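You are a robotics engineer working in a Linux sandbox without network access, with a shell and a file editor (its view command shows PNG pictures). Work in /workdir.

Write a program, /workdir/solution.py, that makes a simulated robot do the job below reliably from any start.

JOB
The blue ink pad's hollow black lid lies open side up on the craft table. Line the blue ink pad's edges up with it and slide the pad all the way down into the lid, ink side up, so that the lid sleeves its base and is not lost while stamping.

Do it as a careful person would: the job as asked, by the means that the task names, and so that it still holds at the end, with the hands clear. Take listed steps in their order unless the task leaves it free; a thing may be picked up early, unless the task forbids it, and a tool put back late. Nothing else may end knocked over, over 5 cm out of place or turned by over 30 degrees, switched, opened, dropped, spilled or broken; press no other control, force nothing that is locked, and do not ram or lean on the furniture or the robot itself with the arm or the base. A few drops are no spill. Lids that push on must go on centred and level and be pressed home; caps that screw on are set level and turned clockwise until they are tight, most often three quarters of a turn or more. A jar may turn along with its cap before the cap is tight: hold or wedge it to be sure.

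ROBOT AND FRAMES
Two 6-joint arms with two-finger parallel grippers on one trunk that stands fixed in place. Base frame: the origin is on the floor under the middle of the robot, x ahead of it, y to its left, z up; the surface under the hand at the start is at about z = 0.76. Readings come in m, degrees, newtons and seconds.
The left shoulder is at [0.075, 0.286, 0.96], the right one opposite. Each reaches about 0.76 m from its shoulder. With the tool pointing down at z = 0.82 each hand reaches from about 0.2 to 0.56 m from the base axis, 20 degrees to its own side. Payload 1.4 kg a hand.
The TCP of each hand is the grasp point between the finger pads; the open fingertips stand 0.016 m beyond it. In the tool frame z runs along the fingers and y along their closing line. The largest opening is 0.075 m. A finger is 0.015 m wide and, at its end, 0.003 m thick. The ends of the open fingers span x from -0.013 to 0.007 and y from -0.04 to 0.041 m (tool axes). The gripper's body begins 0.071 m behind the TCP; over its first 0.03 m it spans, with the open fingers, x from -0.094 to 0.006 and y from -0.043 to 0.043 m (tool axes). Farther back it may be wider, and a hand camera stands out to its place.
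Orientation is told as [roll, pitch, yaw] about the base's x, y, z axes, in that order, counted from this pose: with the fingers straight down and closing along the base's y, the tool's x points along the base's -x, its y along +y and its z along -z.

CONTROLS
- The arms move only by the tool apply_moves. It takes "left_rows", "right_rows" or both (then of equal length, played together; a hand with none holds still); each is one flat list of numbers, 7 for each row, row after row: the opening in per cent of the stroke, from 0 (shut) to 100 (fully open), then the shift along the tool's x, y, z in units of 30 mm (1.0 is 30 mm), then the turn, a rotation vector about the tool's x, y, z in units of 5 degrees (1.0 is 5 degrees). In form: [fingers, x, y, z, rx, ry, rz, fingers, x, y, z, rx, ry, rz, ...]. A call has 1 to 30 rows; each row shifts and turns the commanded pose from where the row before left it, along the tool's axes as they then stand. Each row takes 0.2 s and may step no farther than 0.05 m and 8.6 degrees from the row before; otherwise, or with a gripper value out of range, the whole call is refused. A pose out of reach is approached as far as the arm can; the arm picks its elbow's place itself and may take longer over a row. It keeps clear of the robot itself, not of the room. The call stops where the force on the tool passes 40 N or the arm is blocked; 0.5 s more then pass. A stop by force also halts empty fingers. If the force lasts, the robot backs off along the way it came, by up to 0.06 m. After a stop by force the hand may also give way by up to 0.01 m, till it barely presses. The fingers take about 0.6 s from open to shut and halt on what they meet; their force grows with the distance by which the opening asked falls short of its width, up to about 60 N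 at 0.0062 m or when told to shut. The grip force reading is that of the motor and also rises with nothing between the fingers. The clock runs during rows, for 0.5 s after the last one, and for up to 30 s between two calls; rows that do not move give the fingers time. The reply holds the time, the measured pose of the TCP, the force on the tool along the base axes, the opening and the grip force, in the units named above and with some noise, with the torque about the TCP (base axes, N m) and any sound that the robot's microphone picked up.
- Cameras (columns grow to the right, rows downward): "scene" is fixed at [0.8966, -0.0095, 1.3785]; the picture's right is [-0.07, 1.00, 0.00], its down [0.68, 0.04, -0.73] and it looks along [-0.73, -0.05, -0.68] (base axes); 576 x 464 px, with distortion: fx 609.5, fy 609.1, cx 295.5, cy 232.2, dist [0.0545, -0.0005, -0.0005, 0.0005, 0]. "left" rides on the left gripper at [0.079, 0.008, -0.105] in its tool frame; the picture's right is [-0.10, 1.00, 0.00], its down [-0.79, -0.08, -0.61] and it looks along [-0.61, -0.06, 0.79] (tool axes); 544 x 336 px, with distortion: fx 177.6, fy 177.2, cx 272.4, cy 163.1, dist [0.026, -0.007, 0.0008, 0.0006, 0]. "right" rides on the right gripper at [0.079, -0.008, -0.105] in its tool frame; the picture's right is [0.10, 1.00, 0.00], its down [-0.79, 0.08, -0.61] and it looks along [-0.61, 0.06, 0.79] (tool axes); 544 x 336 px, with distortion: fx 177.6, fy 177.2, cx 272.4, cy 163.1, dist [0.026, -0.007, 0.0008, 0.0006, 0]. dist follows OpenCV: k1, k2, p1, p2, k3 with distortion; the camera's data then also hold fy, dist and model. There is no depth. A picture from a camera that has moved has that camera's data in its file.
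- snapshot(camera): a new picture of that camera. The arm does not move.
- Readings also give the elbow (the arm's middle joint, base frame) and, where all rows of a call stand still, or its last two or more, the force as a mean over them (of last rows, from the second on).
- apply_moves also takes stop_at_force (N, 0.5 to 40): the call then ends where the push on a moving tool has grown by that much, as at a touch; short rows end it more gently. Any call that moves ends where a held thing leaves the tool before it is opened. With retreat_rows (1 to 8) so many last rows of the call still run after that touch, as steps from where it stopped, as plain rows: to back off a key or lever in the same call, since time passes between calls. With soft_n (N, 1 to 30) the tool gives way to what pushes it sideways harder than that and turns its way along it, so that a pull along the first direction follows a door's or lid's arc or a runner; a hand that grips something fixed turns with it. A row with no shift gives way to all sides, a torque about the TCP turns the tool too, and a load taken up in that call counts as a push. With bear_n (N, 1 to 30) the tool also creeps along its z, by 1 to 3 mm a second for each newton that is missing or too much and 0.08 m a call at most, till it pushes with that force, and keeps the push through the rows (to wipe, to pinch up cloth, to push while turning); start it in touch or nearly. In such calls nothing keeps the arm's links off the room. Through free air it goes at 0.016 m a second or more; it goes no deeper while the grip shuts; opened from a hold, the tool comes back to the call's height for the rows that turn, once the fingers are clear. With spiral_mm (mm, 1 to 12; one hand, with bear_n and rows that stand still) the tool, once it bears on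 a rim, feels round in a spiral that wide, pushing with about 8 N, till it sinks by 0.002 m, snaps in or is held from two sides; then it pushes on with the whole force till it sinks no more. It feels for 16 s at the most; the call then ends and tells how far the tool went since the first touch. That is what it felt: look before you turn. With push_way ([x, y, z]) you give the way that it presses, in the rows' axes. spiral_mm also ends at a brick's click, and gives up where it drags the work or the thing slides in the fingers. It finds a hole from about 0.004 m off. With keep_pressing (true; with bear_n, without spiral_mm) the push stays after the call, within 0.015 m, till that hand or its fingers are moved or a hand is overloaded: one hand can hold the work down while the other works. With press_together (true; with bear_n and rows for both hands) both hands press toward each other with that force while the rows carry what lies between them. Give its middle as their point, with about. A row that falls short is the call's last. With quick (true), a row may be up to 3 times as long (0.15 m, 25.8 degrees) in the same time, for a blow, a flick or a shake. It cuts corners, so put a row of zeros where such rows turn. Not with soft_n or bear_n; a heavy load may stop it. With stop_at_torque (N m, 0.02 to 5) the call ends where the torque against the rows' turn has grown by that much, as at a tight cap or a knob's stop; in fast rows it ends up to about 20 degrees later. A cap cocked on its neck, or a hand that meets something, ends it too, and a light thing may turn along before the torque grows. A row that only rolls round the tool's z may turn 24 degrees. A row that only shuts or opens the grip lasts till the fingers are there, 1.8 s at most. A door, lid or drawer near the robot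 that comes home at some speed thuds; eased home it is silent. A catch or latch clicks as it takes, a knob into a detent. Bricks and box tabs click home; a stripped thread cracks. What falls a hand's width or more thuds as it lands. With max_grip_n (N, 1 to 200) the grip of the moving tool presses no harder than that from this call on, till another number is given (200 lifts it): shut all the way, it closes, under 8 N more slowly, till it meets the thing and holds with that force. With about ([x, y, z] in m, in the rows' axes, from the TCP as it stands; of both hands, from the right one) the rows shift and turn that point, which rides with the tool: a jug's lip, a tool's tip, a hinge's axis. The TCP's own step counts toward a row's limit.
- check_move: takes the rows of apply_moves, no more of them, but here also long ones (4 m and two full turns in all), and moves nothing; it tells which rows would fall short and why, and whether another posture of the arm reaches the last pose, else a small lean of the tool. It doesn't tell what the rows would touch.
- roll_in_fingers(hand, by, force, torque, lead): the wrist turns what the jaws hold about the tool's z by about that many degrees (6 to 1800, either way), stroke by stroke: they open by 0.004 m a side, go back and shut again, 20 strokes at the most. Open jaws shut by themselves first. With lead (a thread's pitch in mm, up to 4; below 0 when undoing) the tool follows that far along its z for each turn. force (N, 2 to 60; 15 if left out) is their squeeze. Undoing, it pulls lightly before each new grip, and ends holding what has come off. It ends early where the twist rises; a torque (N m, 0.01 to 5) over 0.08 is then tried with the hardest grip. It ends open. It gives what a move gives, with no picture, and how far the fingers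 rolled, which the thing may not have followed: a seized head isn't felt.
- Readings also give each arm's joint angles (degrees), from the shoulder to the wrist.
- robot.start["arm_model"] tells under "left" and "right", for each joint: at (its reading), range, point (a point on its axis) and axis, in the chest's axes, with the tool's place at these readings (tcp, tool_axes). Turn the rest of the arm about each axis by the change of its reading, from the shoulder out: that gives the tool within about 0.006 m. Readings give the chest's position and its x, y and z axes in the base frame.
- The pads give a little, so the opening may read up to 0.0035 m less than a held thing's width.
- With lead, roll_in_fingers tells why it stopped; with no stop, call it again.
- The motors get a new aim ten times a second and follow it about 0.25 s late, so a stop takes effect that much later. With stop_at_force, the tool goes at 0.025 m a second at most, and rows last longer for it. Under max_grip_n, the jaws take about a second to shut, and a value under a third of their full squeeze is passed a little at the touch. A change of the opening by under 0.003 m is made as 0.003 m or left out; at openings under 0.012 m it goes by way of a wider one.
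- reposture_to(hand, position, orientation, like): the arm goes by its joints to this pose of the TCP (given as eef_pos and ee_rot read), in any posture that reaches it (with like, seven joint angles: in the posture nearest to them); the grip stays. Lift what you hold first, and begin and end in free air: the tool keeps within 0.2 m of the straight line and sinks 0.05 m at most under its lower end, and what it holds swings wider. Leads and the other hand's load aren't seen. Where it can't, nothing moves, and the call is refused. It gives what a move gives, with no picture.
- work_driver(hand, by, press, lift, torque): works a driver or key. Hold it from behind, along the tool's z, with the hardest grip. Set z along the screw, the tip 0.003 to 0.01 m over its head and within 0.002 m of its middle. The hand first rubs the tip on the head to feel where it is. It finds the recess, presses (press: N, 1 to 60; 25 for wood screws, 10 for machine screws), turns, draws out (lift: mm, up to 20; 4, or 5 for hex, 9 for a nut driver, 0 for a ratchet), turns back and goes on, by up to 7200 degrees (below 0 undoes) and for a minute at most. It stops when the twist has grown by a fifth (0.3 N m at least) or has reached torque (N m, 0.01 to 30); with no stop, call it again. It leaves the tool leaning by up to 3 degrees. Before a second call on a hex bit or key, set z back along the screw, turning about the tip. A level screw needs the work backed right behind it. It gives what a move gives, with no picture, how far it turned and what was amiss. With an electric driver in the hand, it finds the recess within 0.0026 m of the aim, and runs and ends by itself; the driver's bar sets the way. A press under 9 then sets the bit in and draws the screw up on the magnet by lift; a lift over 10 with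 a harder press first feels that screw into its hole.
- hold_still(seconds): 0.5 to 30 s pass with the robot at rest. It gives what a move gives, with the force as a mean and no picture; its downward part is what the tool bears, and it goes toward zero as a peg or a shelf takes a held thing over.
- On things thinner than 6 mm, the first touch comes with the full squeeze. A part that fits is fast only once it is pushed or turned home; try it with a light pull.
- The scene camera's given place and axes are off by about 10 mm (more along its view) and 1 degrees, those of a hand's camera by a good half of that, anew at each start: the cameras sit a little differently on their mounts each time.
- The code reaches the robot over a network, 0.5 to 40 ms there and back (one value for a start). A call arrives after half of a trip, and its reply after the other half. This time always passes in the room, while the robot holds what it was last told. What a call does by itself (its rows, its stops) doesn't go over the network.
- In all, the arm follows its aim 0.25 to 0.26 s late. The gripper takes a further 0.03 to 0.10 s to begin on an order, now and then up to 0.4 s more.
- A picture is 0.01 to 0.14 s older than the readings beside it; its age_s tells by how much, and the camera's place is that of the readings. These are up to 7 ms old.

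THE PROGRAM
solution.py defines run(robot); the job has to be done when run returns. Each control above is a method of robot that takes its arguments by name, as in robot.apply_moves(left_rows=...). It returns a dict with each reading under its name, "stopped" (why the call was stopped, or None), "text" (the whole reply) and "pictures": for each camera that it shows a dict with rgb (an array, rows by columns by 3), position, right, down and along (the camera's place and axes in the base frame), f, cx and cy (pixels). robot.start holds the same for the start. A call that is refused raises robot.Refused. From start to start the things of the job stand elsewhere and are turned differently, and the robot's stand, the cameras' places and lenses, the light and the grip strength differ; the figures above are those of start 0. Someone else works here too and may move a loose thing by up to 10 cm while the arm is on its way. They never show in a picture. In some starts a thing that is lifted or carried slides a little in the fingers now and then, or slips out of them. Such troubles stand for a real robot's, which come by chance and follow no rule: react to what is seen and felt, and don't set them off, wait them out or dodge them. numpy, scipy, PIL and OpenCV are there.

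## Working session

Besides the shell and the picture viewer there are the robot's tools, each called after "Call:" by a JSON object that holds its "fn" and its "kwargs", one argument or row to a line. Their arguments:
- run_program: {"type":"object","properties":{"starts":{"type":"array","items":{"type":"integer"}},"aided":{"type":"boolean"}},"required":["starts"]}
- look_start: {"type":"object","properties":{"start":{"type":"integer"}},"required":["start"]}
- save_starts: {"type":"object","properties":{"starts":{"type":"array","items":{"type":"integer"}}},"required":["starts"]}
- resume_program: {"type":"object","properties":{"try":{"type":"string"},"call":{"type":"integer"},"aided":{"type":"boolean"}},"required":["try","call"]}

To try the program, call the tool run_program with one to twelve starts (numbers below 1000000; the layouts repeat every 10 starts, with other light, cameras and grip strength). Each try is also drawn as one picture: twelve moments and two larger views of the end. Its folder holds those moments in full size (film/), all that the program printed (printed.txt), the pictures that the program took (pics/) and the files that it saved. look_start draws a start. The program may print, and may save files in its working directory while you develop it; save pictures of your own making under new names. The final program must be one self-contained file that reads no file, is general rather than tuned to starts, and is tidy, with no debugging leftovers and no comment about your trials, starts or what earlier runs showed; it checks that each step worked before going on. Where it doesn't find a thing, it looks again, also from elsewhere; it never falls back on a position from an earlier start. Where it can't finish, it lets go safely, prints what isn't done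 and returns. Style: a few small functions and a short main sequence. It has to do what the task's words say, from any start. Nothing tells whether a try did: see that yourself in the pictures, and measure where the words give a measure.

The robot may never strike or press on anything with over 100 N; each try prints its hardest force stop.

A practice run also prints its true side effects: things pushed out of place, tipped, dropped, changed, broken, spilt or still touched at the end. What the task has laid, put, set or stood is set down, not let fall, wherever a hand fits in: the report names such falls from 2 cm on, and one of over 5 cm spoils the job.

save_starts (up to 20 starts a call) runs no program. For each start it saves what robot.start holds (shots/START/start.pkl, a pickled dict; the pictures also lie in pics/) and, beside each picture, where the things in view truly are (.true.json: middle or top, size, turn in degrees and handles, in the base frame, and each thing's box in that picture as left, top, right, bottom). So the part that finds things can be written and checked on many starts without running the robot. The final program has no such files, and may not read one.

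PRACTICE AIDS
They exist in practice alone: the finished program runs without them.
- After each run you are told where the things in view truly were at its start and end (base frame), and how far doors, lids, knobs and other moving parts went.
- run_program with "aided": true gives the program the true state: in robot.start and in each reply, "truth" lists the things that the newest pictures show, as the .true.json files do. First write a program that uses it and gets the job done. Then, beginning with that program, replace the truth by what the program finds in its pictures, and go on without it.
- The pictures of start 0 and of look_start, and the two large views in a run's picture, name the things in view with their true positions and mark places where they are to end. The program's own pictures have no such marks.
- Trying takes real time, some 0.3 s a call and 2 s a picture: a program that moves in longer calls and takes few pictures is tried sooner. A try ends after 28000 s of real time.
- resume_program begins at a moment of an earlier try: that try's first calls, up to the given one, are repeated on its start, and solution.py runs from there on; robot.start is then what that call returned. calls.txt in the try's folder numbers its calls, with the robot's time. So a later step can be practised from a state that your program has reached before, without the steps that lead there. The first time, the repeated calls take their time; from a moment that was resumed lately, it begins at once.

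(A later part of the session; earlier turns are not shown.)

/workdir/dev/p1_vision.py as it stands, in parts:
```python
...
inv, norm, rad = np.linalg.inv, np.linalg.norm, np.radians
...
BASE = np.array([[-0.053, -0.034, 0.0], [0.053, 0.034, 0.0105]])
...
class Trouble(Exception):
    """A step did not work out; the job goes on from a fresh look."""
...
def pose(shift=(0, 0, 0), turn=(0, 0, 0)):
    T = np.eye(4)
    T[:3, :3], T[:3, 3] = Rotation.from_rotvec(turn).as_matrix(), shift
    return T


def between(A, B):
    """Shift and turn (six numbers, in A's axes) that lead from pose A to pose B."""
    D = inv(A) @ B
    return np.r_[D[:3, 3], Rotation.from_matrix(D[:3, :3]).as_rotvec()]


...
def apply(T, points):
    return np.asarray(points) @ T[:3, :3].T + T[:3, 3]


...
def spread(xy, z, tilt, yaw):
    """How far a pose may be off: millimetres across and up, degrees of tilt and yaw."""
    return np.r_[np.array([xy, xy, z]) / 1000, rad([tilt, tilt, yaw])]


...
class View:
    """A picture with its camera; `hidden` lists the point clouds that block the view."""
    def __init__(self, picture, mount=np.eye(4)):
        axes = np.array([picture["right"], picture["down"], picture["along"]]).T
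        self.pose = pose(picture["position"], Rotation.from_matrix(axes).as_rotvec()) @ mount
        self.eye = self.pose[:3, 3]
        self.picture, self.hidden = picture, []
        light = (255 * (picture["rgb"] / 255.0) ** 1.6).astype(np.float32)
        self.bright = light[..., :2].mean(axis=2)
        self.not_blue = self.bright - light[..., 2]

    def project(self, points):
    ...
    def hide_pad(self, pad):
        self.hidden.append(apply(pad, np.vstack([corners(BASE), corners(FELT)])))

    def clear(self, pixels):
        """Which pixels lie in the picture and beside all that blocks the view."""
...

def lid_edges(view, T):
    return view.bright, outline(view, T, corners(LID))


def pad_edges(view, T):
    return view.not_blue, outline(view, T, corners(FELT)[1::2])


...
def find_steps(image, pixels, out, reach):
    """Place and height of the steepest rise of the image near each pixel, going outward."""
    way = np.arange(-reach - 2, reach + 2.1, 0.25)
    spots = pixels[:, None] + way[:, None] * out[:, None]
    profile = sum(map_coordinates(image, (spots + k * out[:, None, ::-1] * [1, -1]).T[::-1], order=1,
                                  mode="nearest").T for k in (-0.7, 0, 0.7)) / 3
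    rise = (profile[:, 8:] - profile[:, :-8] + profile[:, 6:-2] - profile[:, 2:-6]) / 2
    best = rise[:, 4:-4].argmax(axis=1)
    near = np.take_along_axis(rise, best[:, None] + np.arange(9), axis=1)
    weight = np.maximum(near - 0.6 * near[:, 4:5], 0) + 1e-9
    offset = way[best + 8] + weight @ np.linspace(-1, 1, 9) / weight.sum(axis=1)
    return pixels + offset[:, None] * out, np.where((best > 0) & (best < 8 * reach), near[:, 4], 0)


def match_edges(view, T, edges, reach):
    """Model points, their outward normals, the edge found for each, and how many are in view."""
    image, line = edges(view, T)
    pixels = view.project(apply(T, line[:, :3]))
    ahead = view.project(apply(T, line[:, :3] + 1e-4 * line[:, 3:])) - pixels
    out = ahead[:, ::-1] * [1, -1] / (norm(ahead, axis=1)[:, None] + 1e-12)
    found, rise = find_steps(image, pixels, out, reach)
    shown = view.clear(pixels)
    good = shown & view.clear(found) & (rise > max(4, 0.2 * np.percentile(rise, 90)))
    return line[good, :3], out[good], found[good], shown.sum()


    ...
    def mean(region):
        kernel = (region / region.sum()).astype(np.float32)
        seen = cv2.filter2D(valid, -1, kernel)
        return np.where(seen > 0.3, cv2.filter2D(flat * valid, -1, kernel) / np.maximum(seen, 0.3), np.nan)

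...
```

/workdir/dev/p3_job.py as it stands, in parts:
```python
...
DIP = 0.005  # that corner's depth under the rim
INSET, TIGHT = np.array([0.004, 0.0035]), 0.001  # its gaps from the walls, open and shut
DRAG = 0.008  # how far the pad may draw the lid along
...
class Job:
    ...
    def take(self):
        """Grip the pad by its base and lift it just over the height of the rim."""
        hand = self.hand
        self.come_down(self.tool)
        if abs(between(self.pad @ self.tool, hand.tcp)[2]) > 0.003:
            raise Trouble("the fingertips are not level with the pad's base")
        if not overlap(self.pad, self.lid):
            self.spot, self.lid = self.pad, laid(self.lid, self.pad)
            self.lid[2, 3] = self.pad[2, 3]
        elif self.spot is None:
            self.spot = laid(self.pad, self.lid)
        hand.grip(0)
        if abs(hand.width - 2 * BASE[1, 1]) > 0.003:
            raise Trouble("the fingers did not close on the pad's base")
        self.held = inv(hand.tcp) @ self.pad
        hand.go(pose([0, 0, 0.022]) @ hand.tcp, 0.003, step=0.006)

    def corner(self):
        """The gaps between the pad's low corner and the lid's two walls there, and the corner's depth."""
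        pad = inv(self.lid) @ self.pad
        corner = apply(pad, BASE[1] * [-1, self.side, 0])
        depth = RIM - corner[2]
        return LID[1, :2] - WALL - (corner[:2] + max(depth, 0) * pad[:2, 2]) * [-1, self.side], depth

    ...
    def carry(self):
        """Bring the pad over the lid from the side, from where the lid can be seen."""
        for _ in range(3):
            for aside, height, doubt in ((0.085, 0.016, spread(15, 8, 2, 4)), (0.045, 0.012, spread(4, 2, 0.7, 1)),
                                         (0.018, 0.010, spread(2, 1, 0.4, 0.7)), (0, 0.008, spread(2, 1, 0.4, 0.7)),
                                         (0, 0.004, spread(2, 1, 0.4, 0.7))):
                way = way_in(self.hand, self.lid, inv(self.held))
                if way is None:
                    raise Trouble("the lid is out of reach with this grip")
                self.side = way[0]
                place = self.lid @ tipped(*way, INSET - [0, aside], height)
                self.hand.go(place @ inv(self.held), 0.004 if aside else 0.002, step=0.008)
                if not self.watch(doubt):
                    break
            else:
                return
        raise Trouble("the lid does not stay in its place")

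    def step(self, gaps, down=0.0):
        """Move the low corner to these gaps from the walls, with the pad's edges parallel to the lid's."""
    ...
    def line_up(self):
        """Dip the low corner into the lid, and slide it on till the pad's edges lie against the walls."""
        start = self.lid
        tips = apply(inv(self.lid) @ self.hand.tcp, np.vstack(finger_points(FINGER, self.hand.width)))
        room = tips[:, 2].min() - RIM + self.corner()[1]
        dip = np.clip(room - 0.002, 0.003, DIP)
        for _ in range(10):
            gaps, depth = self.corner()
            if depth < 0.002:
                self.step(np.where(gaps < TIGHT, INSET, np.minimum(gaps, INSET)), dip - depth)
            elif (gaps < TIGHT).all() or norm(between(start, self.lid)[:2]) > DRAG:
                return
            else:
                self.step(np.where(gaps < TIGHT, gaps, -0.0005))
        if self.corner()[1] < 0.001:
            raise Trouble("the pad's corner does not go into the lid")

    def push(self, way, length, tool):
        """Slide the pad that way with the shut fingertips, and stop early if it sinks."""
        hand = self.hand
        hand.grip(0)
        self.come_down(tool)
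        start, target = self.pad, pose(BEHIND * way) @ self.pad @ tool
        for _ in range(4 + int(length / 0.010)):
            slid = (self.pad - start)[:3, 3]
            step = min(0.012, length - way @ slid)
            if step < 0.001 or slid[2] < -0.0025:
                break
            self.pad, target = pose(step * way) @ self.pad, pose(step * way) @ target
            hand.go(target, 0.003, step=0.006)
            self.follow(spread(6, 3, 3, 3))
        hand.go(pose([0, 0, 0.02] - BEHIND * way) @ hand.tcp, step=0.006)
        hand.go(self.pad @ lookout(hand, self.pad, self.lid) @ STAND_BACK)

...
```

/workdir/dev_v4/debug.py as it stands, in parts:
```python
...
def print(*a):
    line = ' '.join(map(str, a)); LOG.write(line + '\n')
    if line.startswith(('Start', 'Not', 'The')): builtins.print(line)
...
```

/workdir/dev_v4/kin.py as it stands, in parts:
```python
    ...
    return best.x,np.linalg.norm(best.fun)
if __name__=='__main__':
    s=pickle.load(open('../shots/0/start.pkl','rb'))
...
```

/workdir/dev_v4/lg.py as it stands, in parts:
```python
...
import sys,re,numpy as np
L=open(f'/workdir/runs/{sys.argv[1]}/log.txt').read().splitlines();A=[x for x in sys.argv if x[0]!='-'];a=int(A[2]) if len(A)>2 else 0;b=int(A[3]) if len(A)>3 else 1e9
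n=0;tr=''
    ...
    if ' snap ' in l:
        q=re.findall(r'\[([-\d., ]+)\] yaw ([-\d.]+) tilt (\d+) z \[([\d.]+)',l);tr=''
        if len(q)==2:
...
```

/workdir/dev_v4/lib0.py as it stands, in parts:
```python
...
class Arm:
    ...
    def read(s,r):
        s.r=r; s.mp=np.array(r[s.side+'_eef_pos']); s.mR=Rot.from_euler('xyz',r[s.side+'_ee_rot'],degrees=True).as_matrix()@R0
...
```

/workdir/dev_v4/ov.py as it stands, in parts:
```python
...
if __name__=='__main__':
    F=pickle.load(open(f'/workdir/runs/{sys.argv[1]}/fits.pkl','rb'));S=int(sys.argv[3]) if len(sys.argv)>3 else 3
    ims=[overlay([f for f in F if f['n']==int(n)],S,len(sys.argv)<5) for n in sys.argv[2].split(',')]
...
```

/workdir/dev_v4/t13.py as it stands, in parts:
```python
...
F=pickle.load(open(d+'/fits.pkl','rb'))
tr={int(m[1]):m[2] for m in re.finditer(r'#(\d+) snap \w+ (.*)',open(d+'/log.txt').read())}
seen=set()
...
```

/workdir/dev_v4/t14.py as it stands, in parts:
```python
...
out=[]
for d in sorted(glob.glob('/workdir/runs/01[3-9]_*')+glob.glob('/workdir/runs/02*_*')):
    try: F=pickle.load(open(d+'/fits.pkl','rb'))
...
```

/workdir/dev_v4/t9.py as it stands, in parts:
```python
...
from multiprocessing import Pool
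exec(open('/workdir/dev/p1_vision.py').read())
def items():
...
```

View /workdir/v.png

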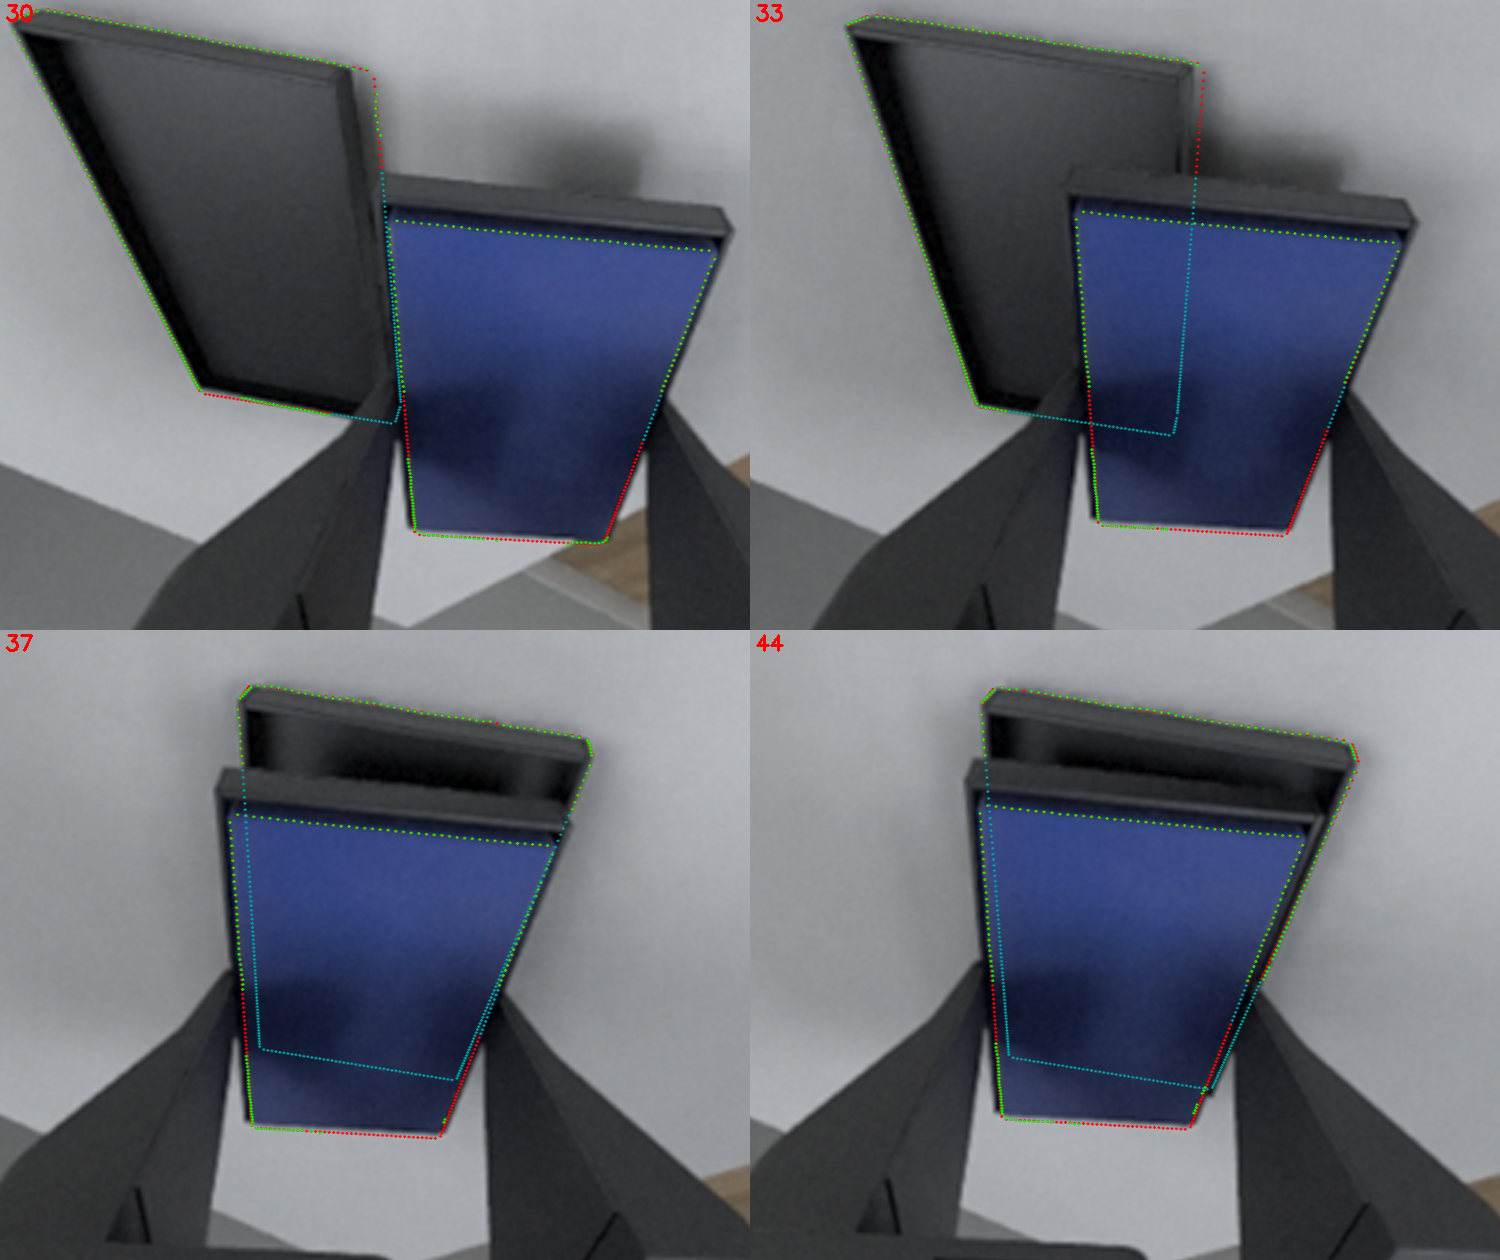

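```bash
cd /workdir; cat > dev/replay.py <<'E'
"""offline replay of the watch sequences against the truth"""
import pickle,glob,re,sys,os
import numpy as np
def load():
    if os.path.exists('/workdir/dev/seqs.pkl'): return pickle.load(open('/workdir/dev/seqs.pkl','rb'))
    seqs=[]
    for d in sorted(glob.glob('/workdir/runs/01[4-9]_*')+glob.glob('/workdir/runs/02*_*')):
        try: F=pickle.load(open(d+'/fits.pkl','rb'))
        except Exception: continue
        tr={}
        for m in re.finditer(r'#(\d+) snap \w+ (.*)',open(d+'/log.txt').read()):
            q=re.findall(r'\[([-\d., ]+)\] yaw ([-\d.]+) tilt (\d+) z \[([\d.]+)',m[2])
            if len(q)==2:
                p,l=[np.array(eval(x[0])) for x in q];tr[int(m[1])]=dict(d=p-l,yaw=float(q[1][1]),dyaw=float(q[0][1])-float(q[1][1]),tilt=float(q[0][2]),low=float(q[0][3])-.76)
        cur=None
        for n in sorted({f['n'] for f in F}):
            P=[f for f in F if f['n']==n and f['edges']=='pad_edges'];L=[f for f in F if f['n']==n and f['edges']=='lid_edges']
            if not P or abs(P[0]['doubt'][1]-.0007)>1e-7 or not L or n not in tr: cur=None;continue
            if abs(L[0]['doubt'][0]-.015)<1e-7: cur=[];seqs.append((d[-12:].split('/')[-1],cur))
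            if cur is None: continue
            bp=max(P,key=lambda g:g['agree']*g['share']);bl=max(L,key=lambda g:g['agree']*g['share'])
            cur.append(dict(n=n,picture=P[0]['picture'],pose=P[0]['pose'],hidden=P[0]['hidden'],pguess=P[0]['guess'],pdoubt=P[0]['doubt'],lguess=L[0]['guess'],ldoubt=L[0]['doubt'],pad=bp['T'],lid=bl['T'],pshare=bp['share'],lshare=bl['share'],truth=tr[n]))
    seqs=[(k,s[:8]) for k,s in seqs if len(s)>=5]
    pickle.dump(seqs,open('/workdir/dev/seqs.pkl','wb'));return seqs
def errors(G,pad,lid,t):
    D=np.linalg.inv(lid)@pad
    c=G['apply'](D,[0,0,.0068]);low=G['apply'](D,G['corners'](G['BASE']))[:,2].min()
    tilt=np.degrees(np.arccos(min(1,D[2,2])))
    y=np.radians(t['yaw']);y=y if np.cos(y)*lid[0,0]+np.sin(y)*lid[1,0]>0 else y+np.pi
    d=t['d'];tx,ty=d[0]*np.cos(y)+d[1]*np.sin(y),-d[0]*np.sin(y)+d[1]*np.cos(y)
    return np.array([(c[0]-tx)*1e3,(c[1]-ty)*1e3,(low-t['low'])*1e3,tilt-t['tilt']])
def replay(G,seq,ldoubt=None):
    out=[];prev=None
    for k,s in enumerate(seq):
        v=G['View'](s['picture']);v.pose=s['pose'];v.eye=v.pose[:3,3];v.hidden=list(s['hidden'])
        pg,lg=s['pguess'],s['lguess']
        if prev: pg=pg@np.linalg.inv(prev[0]['pad'])@prev[1];lg=prev[2]
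        def best(e,doubt,g): return max((G['fit'](v,G[e],g,doubt,r) for r in (4,10,20)),key=lambda r:r[1]*r[2])
        pad,pa,ps=best('pad_edges',s['pdoubt'],pg);v.hide_pad(pad)
        lid,la,ls=best('lid_edges',s['ldoubt'] if ldoubt is None else ldoubt(k,s['ldoubt']),lg)
        prev=(s,pad,lid);out.append(np.r_[errors(G,pad,lid,s['truth']),ps,ls,la])
    return np.array(out)
def report(R,names,verbose=True):
    E=np.array([r[4:7].mean(0) for r in R])
    for n,r,e in zip(names,R,E):
        if verbose and (abs(e[:4]).max()>2 or r[:,4].min()<.72 or r[:,5].min()<.7): print(' ',n,e[:4].round(1),'minshare',r[:,4:].min(0).round(2))
    print('n',len(E),'mean',E[:,:4].mean(0).round(2),'std',E[:,:4].std(0).round(2),'max',abs(E[:,:4]).max(0).round(1),'pad share p0,10,50',np.percentile([r[:,4].min() for r in R],[0,10,50]).round(2),'lid',np.percentile([r[:,5].min() for r in R],[0,10,50]).round(2))
if __name__=='__main__':
    np.set_printoptions(suppress=True,linewidth=200)
    S=load();G={};exec(open('/workdir/dev/p1_vision.py').read(),G)
    R=[np.array([np.r_[errors(G,s['pad'],s['lid'],s['truth']),s['pshare'],s['lshare'],0] for s in q]) for _,q in S]
    report(R,[k+':'+str(q[0]['n']) for k,q in S])
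E
time python3 dev/replay.py; ls -la dev/seqs.pkl
```

```text
  014_start20:44 [56.6 92.3  3.1  0.1] minshare [0.73 0.59 0.  ]
  014_start20:97 [-0.3  0.4 -0.2  0.7] minshare [0.72 0.96 0.  ]
  014_start29:40 [ 0.5  0.2 -0.4  1.2] minshare [0.68 0.91 0.  ]
  015_start12:37 [-0.   0.1  0.9 -0.2] minshare [0.65 0.95 0.  ]
  015_start12:87 [ 0.  -0.3  1.2 -0.4] minshare [0.67 0.95 0.  ]
  015_start4:144 [ 0.1  0.1 -3.2  0.2] minshare [0.89 0.9  0.  ]
  015_start7:96 [ 0.3  0.2 -0.   0.4] minshare [0.63 0.97 0.  ]
  016_start59:37 [ 0.7 -0.8  0.5  0.4] minshare [0.69 0.94 0.  ]
  017_start38:29 [-0.7  0.3  1.4 -0.1] minshare [0.67 0.88 0.  ]
  017_start79:105 [ 0.4 -0.8  0.2  0.8] minshare [0.7  0.96 0.  ]
  018_start38:43 [-1.1  0.5  1.7 -0.2] minshare [0.65 0.88 0.  ]
  018_start38:113 [-5.3 -1.   3.2  0.3] minshare [0.85 0.84 0.  ]
  018_start38:169 [-0.1  0.1  1.  -0.4] minshare [0.72 0.88 0.  ]
  019_start40:66 [-0.7 -0.   1.5 -1.2] minshare [0.63 0.85 0.  ]
  019_start40:261 [-1.1 -0.3  3.  -2.4] minshare [0.61 0.79 0.  ]
  019_start41:31 [ 1.1 -2.6 -2.2 -1.6] minshare [0.84 0.8  0.  ]
  019_start41:80 [ 3.  -1.5 -2.9 -0.4] minshare [0.85 0.72 0.  ]
  019_start89:39 [ 1.1 -4.3 -0.7 -3.4] minshare [0.93 0.81 0.  ]
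  020_start48:29 [ 0.3 -2.3 -1.6 -1.9] minshare [0.86 0.8  0.  ]
  020_start99:32 [-0.4  6.9  1.3  1. ] minshare [0.69 0.36 0.  ]
  020_start99:88 [-0.2  0.6  1.5 -0.3] minshare [0.7  0.72 0.  ]
  021_start109:35 [ 0.4 -0.4  0.4  0.7] minshare [0.68 0.95 0.  ]
  021_start50:30 [-0.7 -0.6  2.5 -2.6] minshare [0.63 0.9  0.  ]
n 69 mean [0.7  1.26 0.46 0.03] std [ 6.83 11.1   1.08  0.85] max [56.6 92.3  3.2  3.4] pad share p0,10,50 [0.61 0.67 0.8 ] lid [0.36 0.79 0.9 ]
-rw-r--r-- 1 agent agent 279702983 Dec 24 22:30 dev/seqs.pkl
real	0m2.215s
user	0m0.752s
sys	0m1.481s
```

```bash
cd /workdir; cat > dev/t15.py <<'E'
import sys;sys.path.insert(0,'/workdir/dev')
from replay import *
exec(open('/workdir/dev/p1_vision.py').read())
S={k+':'+str(q[0]['n']):q for k,q in load()}
tiles=[]
for key in ['021_start50:30','019_start40:261','015_start7:96','015_start12:37','017_start38:29','021_start109:35']:
    s=min(S[key],key=lambda s:s['pshare'])
    v=View(s['picture']);v.pose=s['pose'];v.eye=v.pose[:3,3];v.hidden=list(s['hidden']);T=s['pad']
    image,line=pad_edges(v,T);px=v.project(apply(T,line[:,:3]));ah=v.project(apply(T,line[:,:3]+1e-4*line[:,3:]))-px
    out=ah[:,::-1]*[1,-1]/norm(ah,axis=1)[:,None];found,rise=find_steps(image,px,out,2);shown=v.clear(px)
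    thr=max(4,.2*np.percentile(rise,90));e=((found-px)*out).sum(1)
    print(key,s['n'],'thr',round(thr,1),'weak',(shown&(rise<=thr)).sum(),'hid',(shown&(rise>thr)&~v.clear(found)).sum(),'off',(shown&(rise>thr)&(abs(e)>.7)).sum(),'of',shown.sum(),'median rgb',np.median(s['picture']['rgb'].reshape(-1,3),0))
    c=px.mean(0).astype(int);x0,y0=c[0]-75,c[1]-95;k=3
    ims=[s['picture']['rgb'],np.repeat(np.clip(200+3*image,0,255)[...,None],3,2).astype(np.uint8)]
    col=[]
    for j,im in enumerate(ims):
        im=cv2.resize(np.ascontiguousarray(im[y0:y0+150,x0:x0+160]),None,fx=k,fy=k,interpolation=cv2.INTER_CUBIC)
        for p,sh,r,ee in zip(px,shown,rise,e):
            if sh and j==0: cv2.circle(im,tuple(((p-[x0,y0]+.5)*k).astype(int).tolist()),1,(255,255,0) if r<=thr else (255,0,0) if abs(ee)>.7 else (0,255,0),-1)
        col.append(im)
    tiles.append(np.vstack(col))
cv2.imwrite('/workdir/v.png',np.vstack([np.hstack(tiles[:3]),np.hstack(tiles[3:])])[...,::-1])
E
python3 dev/t15.py
```

```text
021_start50:30 33 thr 4.0 weak 75 hid 0 off 0 of 204 median rgb [81. 80. 80.]
019_start40:261 268 thr 6.6 weak 82 hid 0 off 0 of 209 median rgb [129. 129. 138.]
015_start7:96 108 thr 5.2 weak 76 hid 0 off 0 of 204 median rgb [109. 104. 109.]
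015_start12:37 50 thr 4 weak 61 hid 4 off 4 of 202 median rgb [97. 87. 81.]
017_start38:29 44 thr 4.3 weak 50 hid 2 off 17 of 204 median rgb [138. 121. 109.]
021_start109:35 42 thr 5.7 weak 65 hid 0 off 0 of 202 median rgb [145. 150. 146.]
```

View /workdir/v.png

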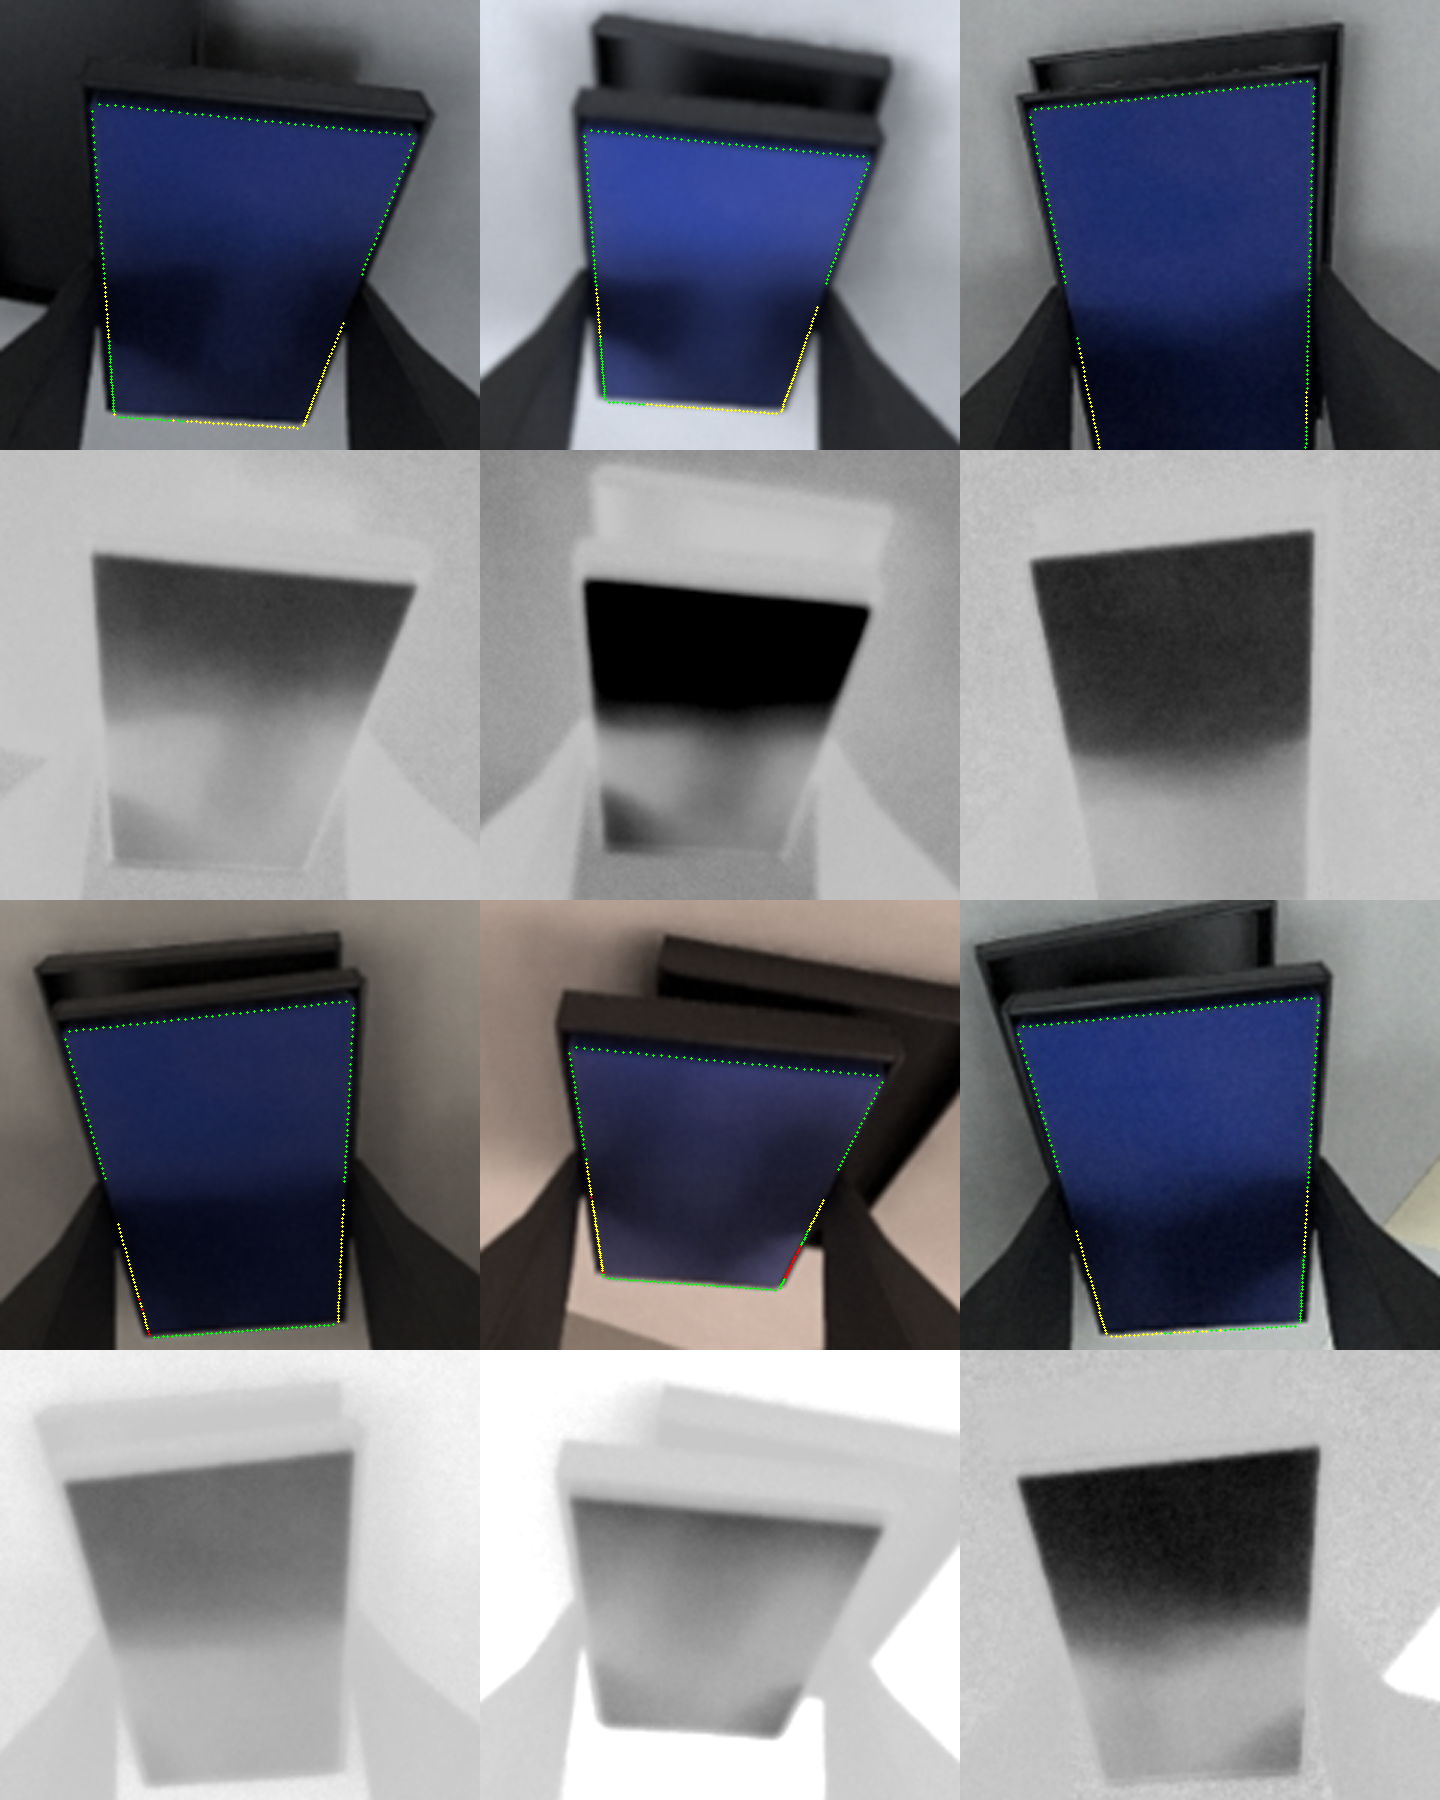

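```bash
cd /workdir; cat > dev/t16.py <<'E'
import sys;sys.path.insert(0,'/workdir/dev')
from replay import *
from multiprocessing import Pool
np.set_printoptions(suppress=True,linewidth=200)
S=[(k,q) for k,q in load() if (k,q[0]['n']) not in (('014_start20',44),('020_start99',32))]
src=open('/workdir/dev/p1_vision.py').read()
def wb(s): return s.replace("self.not_blue = self.bright - light[..., 2]","self.not_blue = self.bright * max(1, np.median(light[..., 2] / (self.bright + 1))) - light[..., 2]")
def wb2(s): return s.replace("self.not_blue = self.bright - light[..., 2]","self.not_blue = self.bright * (0.05+max(1, np.median(light[..., 2] / (self.bright + 1)))) - light[..., 2]")
def low(s): return s.replace("max(4, 0.2 * np.percentile(rise, 90))","(max(1.5, 0.07 * np.percentile(rise, 90)) if edges is pad_edges else max(4, 0.2 * np.percentile(rise, 90)))")
def lowall(s): return s.replace("max(4, 0.2 * np.percentile(rise, 90))","max(1.5, 0.07 * np.percentile(rise, 90))")
def sharp(a):
    def f(s):
        s=s.replace("way = np.arange(-reach - 2, reach + 2.1, 0.25)","way = np.arange(-reach - 4, reach + 4.1, 0.25)")
        s=s.replace("rise = (profile[:, 8:] - profile[:, :-8] + profile[:, 6:-2] - profile[:, 2:-6]) / 2",
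          f"rise = (profile[:, 16:-8] - profile[:, 8:-16] + profile[:, 14:-10] - profile[:, 10:-14]) / 2 - {a} * (profile[:, 24:] - profile[:, :-24])")
        s=s.replace("way[best + 8]","way[best + 16]")
        return s
    return f
tight=lambda k,d: d*[1,1,1,.4,.4,1] if k==0 else d
V={'V0':([],None),'wb':([wb],None),'low':([low],None),'wb+low':([wb,low],None),'tight':([],tight),'sharp.25':([sharp(.25)],None),'sharp.25+wb+lowall':([sharp(.25),wb,lowall],None),'sharp.25+wb+low+tight':([sharp(.25),wb,low],tight)}
def job(name):
    s=src
    for f in V[name][0]: s=f(s)
    G={};exec(s,G);return [replay(G,q,V[name][1]) for _,q in S]
if __name__=='__main__':
    names=sys.argv[1:] or list(V)
    with Pool(2) as p:
        for name,R in zip(names,p.imap(job,names)):
            print(name);report(R,[k+':'+str(q[0]['n']) for k,q in S],len(names)<4);sys.stdout.flush()
E
export OMP_NUM_THREADS=1 OPENBLAS_NUM_THREADS=1; time python3 dev/t16.py
```

```text
V0
n 67 mean [-0.12 -0.19  0.41  0.02] std [0.9  0.81 1.05 0.85] max [5.3 4.3 3.2 3.4] pad share p0,10,50 [0.61 0.67 0.8 ] lid [0.72 0.8  0.9 ]
wb
n 67 mean [-0.13 -0.19  0.42  0.01] std [0.91 0.81 1.05 0.86] max [5.3 4.3 3.2 3.4] pad share p0,10,50 [0.63 0.68 0.81] lid [0.72 0.8  0.9 ]
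low
n 67 mean [-0.08 -0.19  0.35  0.04] std [0.92 0.82 1.07 0.85] max [5.3 4.3 3.7 3.4] pad share p0,10,50 [0.72 0.79 0.91] lid [0.72 0.8  0.9 ]
wb+low
n 67 mean [-0.09 -0.18  0.35  0.03] std [0.91 0.82 1.05 0.85] max [5.3 4.3 3.2 3.4] pad share p0,10,50 [0.72 0.84 0.91] lid [0.72 0.8  0.9 ]
tight
n 67 mean [-0.23 -0.03  0.58  0.18] std [0.81 0.47 0.69 0.62] max [5.3 1.3 3.2 2.5] pad share p0,10,50 [0.61 0.67 0.8 ] lid [0.73 0.82 0.9 ]
sharp.25
n 67 mean [-0.26  0.02  0.6   0.24] std [1.32 0.49 1.37 0.52] max [8.3 1.4 9.2 2.6] pad share p0,10,50 [0.24 0.4  0.57] lid [0.73 0.8  0.9 ]
sharp.25+wb+lowall
n 67 mean [-0.77 -0.09  0.01  0.14] std [4.96 0.69 1.39 0.68] max [31.3  2.7  5.6  2.2] pad share p0,10,50 [0.67 0.75 0.83] lid [0.   0.76 0.92]
sharp.25+wb+low+tight
n 67 mean [-0.13 -0.01  0.44  0.29] std [0.79 0.48 0.69 0.56] max [5.5 1.3 3.4 2.4] pad share p0,10,50 [0.67 0.75 0.83] lid [0.73 0.8  0.9 ]
real	6m2.686s
user	11m39.994s
sys	0m5.485s
```

```bash
cd /workdir; sed -i "s/^def job(name):/V['A']=([wb,low],tight);V['B']=([wb,lowall],tight)\ndef job(name):/" dev/t16.py; export OMP_NUM_THREADS=1 OPENBLAS_NUM_THREADS=1; time python3 dev/t16.py A B
```

```text
A
  015_start4:144 [ 0.1 -0.9 -1.  -2.5] minshare [ 0.93  0.86 89.  ]
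  018_start38:113 [-5.3 -1.   3.2  0.3] minshare [ 0.88  0.84 70.  ]
  020_start48:29 [-1.8 -0.6  2.1 -1.8] minshare [ 0.93  0.85 64.  ]
n 67 mean [-0.2  -0.02  0.52  0.21] std [0.82 0.47 0.72 0.64] max [5.3 1.3 3.2 2.5] pad share p0,10,50 [0.72 0.84 0.91] lid [0.73 0.82 0.9 ]
B
  014_start29:40 [ 2.7  0.6 -5.  -0.5] minshare [ 0.72  0.86 68.  ]
  015_start4:144 [ 0.2 -1.  -0.4 -2.8] minshare [ 0.93  0.83 97.  ]
  018_start1:31 [ 3.1 -0.6 -5.5 -1.6] minshare [ 0.88  0.76 65.  ]
  018_start1:226 [  6.5  -0.4 -10.    0.7] minshare [ 0.9   0.57 60.  ]
  018_start38:113 [-5.4 -0.9  3.3  0.2] minshare [ 0.88  0.87 70.  ]
  019_start40:261 [-1.  -0.2  2.3 -1.2] minshare [ 0.86  0.75 73.  ]
  019_start41:31 [ 1.2 -2.5 -2.4 -1.4] minshare [ 0.91  0.82 65.  ]
  019_start41:80 [ 2.8 -1.4 -2.7 -0.5] minshare [ 0.89  0.79 63.  ]
  020_start48:29 [ 1.8 -3.4 -4.1 -1.8] minshare [ 0.93  0.82 63.  ]
n 67 mean [ 0.13 -0.14  0.02  0.06] std [1.31 0.71 1.87 0.75] max [ 6.5  3.4 10.   2.8] pad share p0,10,50 [0.72 0.84 0.91] lid [0.57 0.78 0.92]
real	1m52.525s
user	3m38.694s
sys	0m2.179s
```

```bash
cd /workdir; python3 - <<'E'
p='dev/t16.py';s=open(p).read()
s=s.replace("def job(name):","""def hi(a): return lambda s: s.replace("else max(4, 0.2 *",f"else max(4, {a} *")
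V['C']=([wb,low,hi(.3)],tight);V['D']=([wb,low,hi(.4)],tight)
def job(name):""")
open(p,'w').write(s)
E
export OMP_NUM_THREADS=1 OPENBLAS_NUM_THREADS=1; time python3 dev/t16.py C D; cat dev/t9.py
```

```text
C
  015_start4:144 [ 0.1 -0.9 -1.1 -2.4] minshare [ 0.93  0.86 89.  ]
  016_start4:146 [-0.4  0.4 -3.   0.7] minshare [ 0.9   0.88 98.  ]
  018_start38:113 [-5.3 -1.   3.2  0.3] minshare [ 0.88  0.79 70.  ]
n 67 mean [-0.18 -0.03  0.46  0.24] std [0.79 0.47 0.79 0.57] max [5.3 1.3 3.2 2.4] pad share p0,10,50 [0.72 0.84 0.91] lid [0.71 0.79 0.89]
D
  014_start23:40 [0.1 0.6 0.3 0.3] minshare [ 0.95  0.62 77.  ]
  015_start0:31 [-0.2  0.1  0.7  0.1] minshare [ 0.92  0.69 75.  ]
  015_start1:123 [-0.5  0.2 -0.1 -0.1] minshare [ 0.89  0.62 69.  ]
  015_start4:144 [ 0.1 -0.9 -1.1 -2.4] minshare [ 0.93  0.86 89.  ]
  016_start25:44 [-0.5 -0.   0.2  0.2] minshare [ 0.94  0.62 79.  ]
  016_start4:146 [-0.3  0.4 -3.   0.6] minshare [ 0.9   0.88 98.  ]
  016_start49:89 [-0.5  0.8  6.4  0.1] minshare [ 0.95  0.56 47.  ]
  017_start31:79 [-0.3 -0.1 -0.   0.1] minshare [ 0.96  0.65 67.  ]
  017_start49:48 [-0.2  1.3  6.9  0.3] minshare [ 0.91  0.55 60.  ]
  018_start38:113 [-5.4 -0.9  3.3  0.3] minshare [ 0.88  0.59 70.  ]
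  019_start41:80 [-0.6  0.1  0.7  0. ] minshare [ 0.89  0.63 66.  ]
  020_start36:68 [-1.5 -0.3  0.5  0.2] minshare [ 0.89  0.63 81.  ]
  020_start99:88 [-1.8 -4.3 14.   1. ] minshare [ 0.98  0.47 45.  ]
n 67 mean [-0.23 -0.1   0.85  0.2 ] std [0.83 0.69 2.09 0.59] max [ 5.4  4.3 14.   2.4] pad share p0,10,50 [0.72 0.84 0.91] lid [0.47 0.63 0.86]
"""collect search candidates on recorded pictures"""
import sys,pickle,re,glob
from multiprocessing import Pool
exec(open('/workdir/dev/p1_vision.py').read())
def items():
    out=[]
    for d in sorted(glob.glob('/workdir/runs/01[3-9]_*')+glob.glob('/workdir/runs/0[2-9]*_*')):
        try: F=pickle.load(open(d+'/fits.pkl','rb'))
        except Exception: continue
        tr={}
        for l in open(d+'/log.txt'):
            if ' snap ' in l:
                n=int(re.match(r' *#(\d+)',l)[1]);tr[n]={k:(np.array(eval(c)),float(y),l.split()[2]) for k,c,y in re.findall(r'(ink pad lid|ink pad): \[([-\d., ]+)\] yaw ([-\d.]+)',l)}
        seen=set();cnt=0
        for f in F:
            if f['reach']==14 and f['edges']!='finger_edges' and (f['n'],f['edges']) not in seen and f['n']<200:
                seen.add((f['n'],f['edges']));out.append((d[-11:],f['n'],f['edges'],f['picture'],f['pose'],f['hidden'],tr.get(f['n'],{})))
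        for f in F:   # first look at the lid with the pad in hand
            if f['edges']=='lid_edges' and abs(f['doubt'][0]-0.015)<1e-9 and abs(f['doubt'][2]-0.008)<1e-9 and (f['n'],f['edges']) not in seen:
                seen.add((f['n'],f['edges']));out.append((d[-11:],f['n'],f['edges'],f['picture'],f['pose'],f['hidden'],tr.get(f['n'],{})))
    return out
def mk(it):
    v=View(it[3]);v.pose=it[4];v.eye=v.pose[:3,3];v.hidden=it[5];return v
def right(it,T):
    t=it[6].get('ink pad' if it[2]=='pad_edges' else 'ink pad lid')
    if t is None: return False
    dy=(np.degrees(np.arctan2(T[1,0],T[0,0]))-t[1]+90)%180-90
    return norm(T[:2,3]-t[0][:2])<0.04 and abs(dy)<9
def work(it):
    T=search(mk(it),globals()[it[2]])
    return it[0],it[1],it[2],it[3]['rgb'].shape[0]>400,None if T is None else right(it,T),LOGF[:] if not LOGF.clear else None
def cands(it):
    global fit
    log=[]
    def spy(view,edges,g,d,reach=4):
        T,a,s=_fit(view,edges,g,d,reach)
        face=view.project(apply(T,corners(FELT)[1::2]*[.5,.5,1]))
        col=[view.picture['rgb'][int(v),int(u)]+10. for u,v in face[view.clear(face)]]
        r,g_,b=np.median(col,axis=0) if col else (0,0,0)
        log.append((a,round(s,2),bool(right(it,T)),bool(col) and (b>1.4*r)==(edges is pad_edges) and r<1.4*g_,len(col)));return T,a,s
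    fit=spy
    T=search(mk(it),globals()[it[2]])
    return it[0],it[1],it[2],it[3]['rgb'].shape[0]>400,None if T is None else bool(right(it,T)),log
_fit=fit
if __name__=='__main__':
    I=items();print(len(I))
    with Pool(2) as p: R=p.map(cands,I,chunksize=4)
    pickle.dump(R,open('/workdir/dev/t9.pkl','wb'))
    from collections import Counter
    print(sorted(Counter((r[2],r[3],str(r[4])) for r in R).items()))
    for e in('pad_edges','lid_edges'):
        for sc in(True,False):
            C=[(c,r[0],r[1]) for r in R if r[2]==e and r[3]==sc for c in r[5] if c[3]]
            print(e,'scene' if sc else 'hand')
            print('  right, worst',sorted({(round(c[0]*c[1]**3),c[0],c[1]) for c,*_ in C if c[2]})[:14])
            print('  wrong, best',sorted([(round(c[0]*c[1]**3),c[0],c[1],a,b) for c,a,b in C if not c[2]])[::-1][:10])
real	1m37.328s
user	3m7.981s
sys	0m1.845s
```

```bash
cd /workdir; python3 - <<'E'
import glob,re
for d in sorted(glob.glob('runs/01[4-9]_*')+glob.glob('runs/02*_*')):
    cur=[];out=[]
    for l in open(d+'/log.txt'):
        m=re.match(r'#\d+ draw \[.*?\] ([\d.]+)',l)
        if m: cur.append(float(m[1]))
        elif l.startswith('grip') and cur: out.append(cur);cur=[]
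    for c in out:
        if sum(c)-c[0]>5 or len(c)>6: print(d,c,round(sum(c)-c[0],1))
E
```

```text
runs/014_start20 [9.0, 10.7, 0.0, 0.0] 10.7
runs/014_start23 [7.3, 5.6, 0.0, 0.0] 5.6
runs/014_start29 [9.5, 0.0, 0.0, 0.0, 0.0, 0.0, 0.0, 0.0] 0.0
runs/017_start49 [8.3, 6.2, 0.0, 0.0] 6.2
runs/019_start40 [11.2, 5.1, 0.0, 0.0, 0.0, 0.0] 5.1
runs/019_start41 [7.6, 3.2, 0.0, 0.0, 0.0, 2.5, 2.5, 2.5, 1.9, 1.8] 14.4
runs/020_start33 [7.8, 5.6, 0.0, 0.0, 0.0] 5.6
runs/021_start50 [7.6, 4.1, 0.0, 0.0, 3.0, 3.1, 3.4, 3.5, 3.5, 3.6] 24.2
runs/021_start51 [9.5, 5.8, 0.0, 0.0, 0.0, 0.0] 5.8
```

```bash
cd /workdir; python3 - <<'E'
p='dev/p1_vision.py';s=open(p).read()
s=s.replace("""        self.not_blue = self.bright - light[..., 2]
""","""        cast = max(1, np.median(light[..., 2] / (self.bright + 1)))
        self.not_blue = cast * self.bright - light[..., 2]
""")
s=s.replace("""    good = shown & view.clear(found) & (rise > max(4, 0.2 * np.percentile(rise, 90)))
""","""    faint = 0.35 if edges is pad_edges else 1  # the hand's shadow falls on the felt
    good = shown & view.clear(found) & (rise > faint * max(4, 0.2 * np.percentile(rise, 90)))
""")
open(p,'w').write(s)
p='dev/p3_job.py';s=open(p).read()
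s=s.replace("spread(15, 8, 2, 4)","spread(15, 8, 0.8, 4)")
s=s.replace("""        if abs(between(self.pad @ self.tool, hand.tcp)[2]) > 0.003:
            raise Trouble("the fingertips are not level with the pad's base")
""","")
s=s.replace("""        if abs(hand.width - 2 * BASE[1, 1]) > 0.003:
            raise Trouble("the fingers did not close on the pad's base")
""","""        if abs(hand.width - 2 * BASE[1, 1]) > 0.003 or abs(between(self.pad @ self.tool, hand.tcp)[2]) > 0.003:
            raise Trouble("the fingers did not close on the upper half of the pad's base")
""")
a=s.index("        dip = np.clip(room - 0.002");b=s.index("    def push(self")
s=s[:a]+'''        dip, lowered = np.clip(room - 0.002, 0.003, DIP), 0
        for _ in range(10):
            gaps, depth = self.corner()
            if depth < 0.002 and lowered < 0.018:
                lowered += dip - depth
                self.step(np.where(gaps < TIGHT, INSET, np.minimum(gaps, INSET)), dip - depth)
            elif depth < 0.001:
                raise Trouble("the pad's corner does not go into the lid")
            elif (gaps < TIGHT).all() or norm(between(start, self.lid)[:2]) > DRAG:
                return
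            else:
                self.step(np.where(gaps < TIGHT, gaps, -0.0005))

'''+s[b:]
open(p,'w').write(s)
E
export OMP_NUM_THREADS=1 OPENBLAS_NUM_THREADS=1; time timeout 570 python3 dev/t9.py
```

```text
499
[(('lid_edges', False, 'None'), 105), (('lid_edges', False, 'True'), 85), (('lid_edges', True, 'None'), 11), (('lid_edges', True, 'True'), 68), (('pad_edges', False, 'False'), 1), (('pad_edges', False, 'None'), 13), (('pad_edges', False, 'True'), 155), (('pad_edges', True, 'None'), 1), (('pad_edges', True, 'True'), 60)]
pad_edges scene
  right, worst [(168, 202, np.float64(0.94)), (189, 207, np.float64(0.97)), (190, 208, np.float64(0.97)), (205, 211, np.float64(0.99)), (206, 212, np.float64(0.99)), (213, 213, np.float64(1.0)), (214, 214, np.float64(1.0))]
  wrong, best [(1, 61, np.float64(0.29), '021_start54', 3)]
pad_edges hand
  right, worst [(0, 18, np.float64(0.12)), (27, 108, np.float64(0.63)), (40, 128, np.float64(0.68)), (106, 106, np.float64(1.0)), (112, 182, np.float64(0.85)), (116, 116, np.float64(1.0)), (128, 188, np.float64(0.88)), (129, 155, np.float64(0.94)), (130, 130, np.float64(1.0)), (153, 196, np.float64(0.92)), (156, 156, np.float64(1.0)), (156, 161, np.float64(0.99)), (157, 157, np.float64(1.0)), (159, 159, np.float64(1.0))]
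  wrong, best [(214, 214, np.float64(1.0), '021_start54', 6), (71, 162, np.float64(0.76), '/016_start1', 187), (71, 162, np.float64(0.76), '/016_start1', 84), (68, 161, np.float64(0.75), '/016_start1', 59), (64, 159, np.float64(0.74), '/016_start1', 59), (64, 158, np.float64(0.74), '/016_start1', 161), (55, 153, np.float64(0.71), '/016_start1', 135), (51, 150, np.float64(0.7), '/016_start1', 161), (51, 150, np.float64(0.7), '/016_start1', 110), (36, 136, np.float64(0.64), '/016_start1', 110)]
lid_edges scene
  right, worst [(1, 55, np.float64(0.21)), (147, 223, np.float64(0.87)), (167, 221, np.float64(0.91)), (168, 231, np.float64(0.9)), (199, 240, np.float64(0.94)), (207, 242, np.float64(0.95)), (244, 244, np.float64(1.0)), (251, 251, np.float64(1.0)), (256, 256, np.float64(1.0))]
  wrong, best [(40, 90, np.float64(0.76), '/016_start1', 164), (38, 89, np.float64(0.75), '/016_start1', 139), (37, 88, np.float64(0.75), '/016_start1', 61), (35, 87, np.float64(0.74), '/016_start1', 191), (35, 87, np.float64(0.74), '/016_start1', 113), (35, 87, np.float64(0.74), '/016_start1', 88), (16, 99, np.float64(0.54), '021_start52', 3), (14, 124, np.float64(0.48), '016_start49', 174), (14, 123, np.float64(0.48), '016_start49', 199), (14, 123, np.float64(0.48), '016_start49', 149)]
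lid_edges hand
  right, worst [(0, 23, np.float64(0.21)), (0, 27, np.float64(0.26)), (2, 41, np.float64(0.35)), (2, 58, np.float64(0.31)), (14, 103, np.float64(0.51)), (25, 109, np.float64(0.61)), (26, 113, np.float64(0.61)), (44, 128, np.float64(0.7)), (52, 101, np.float64(0.8)), (62, 173, np.float64(0.71)), (65, 148, np.float64(0.76)), (67, 142, np.float64(0.78)), (84, 177, np.float64(0.78)), (94, 164, np.float64(0.83))]
  wrong, best [(82, 96, np.float64(0.95), '013_start26', 86), (82, 93, np.float64(0.96), '/016_start1', 59), (55, 96, np.float64(0.83), '013_start26', 89), (47, 103, np.float64(0.77), '013_start26', 86), (45, 121, np.float64(0.72), '016_start49', 59), (42, 93, np.float64(0.77), '014_start20', 70), (41, 100, np.float64(0.74), '013_start26', 86), (37, 141, np.float64(0.64), '019_start41', 80), (37, 119, np.float64(0.68), '/016_start1', 97), (37, 118, np.float64(0.68), '/016_start1', 148)]
real	5m56.923s
user	11m41.995s
sys	0m1.312s
```

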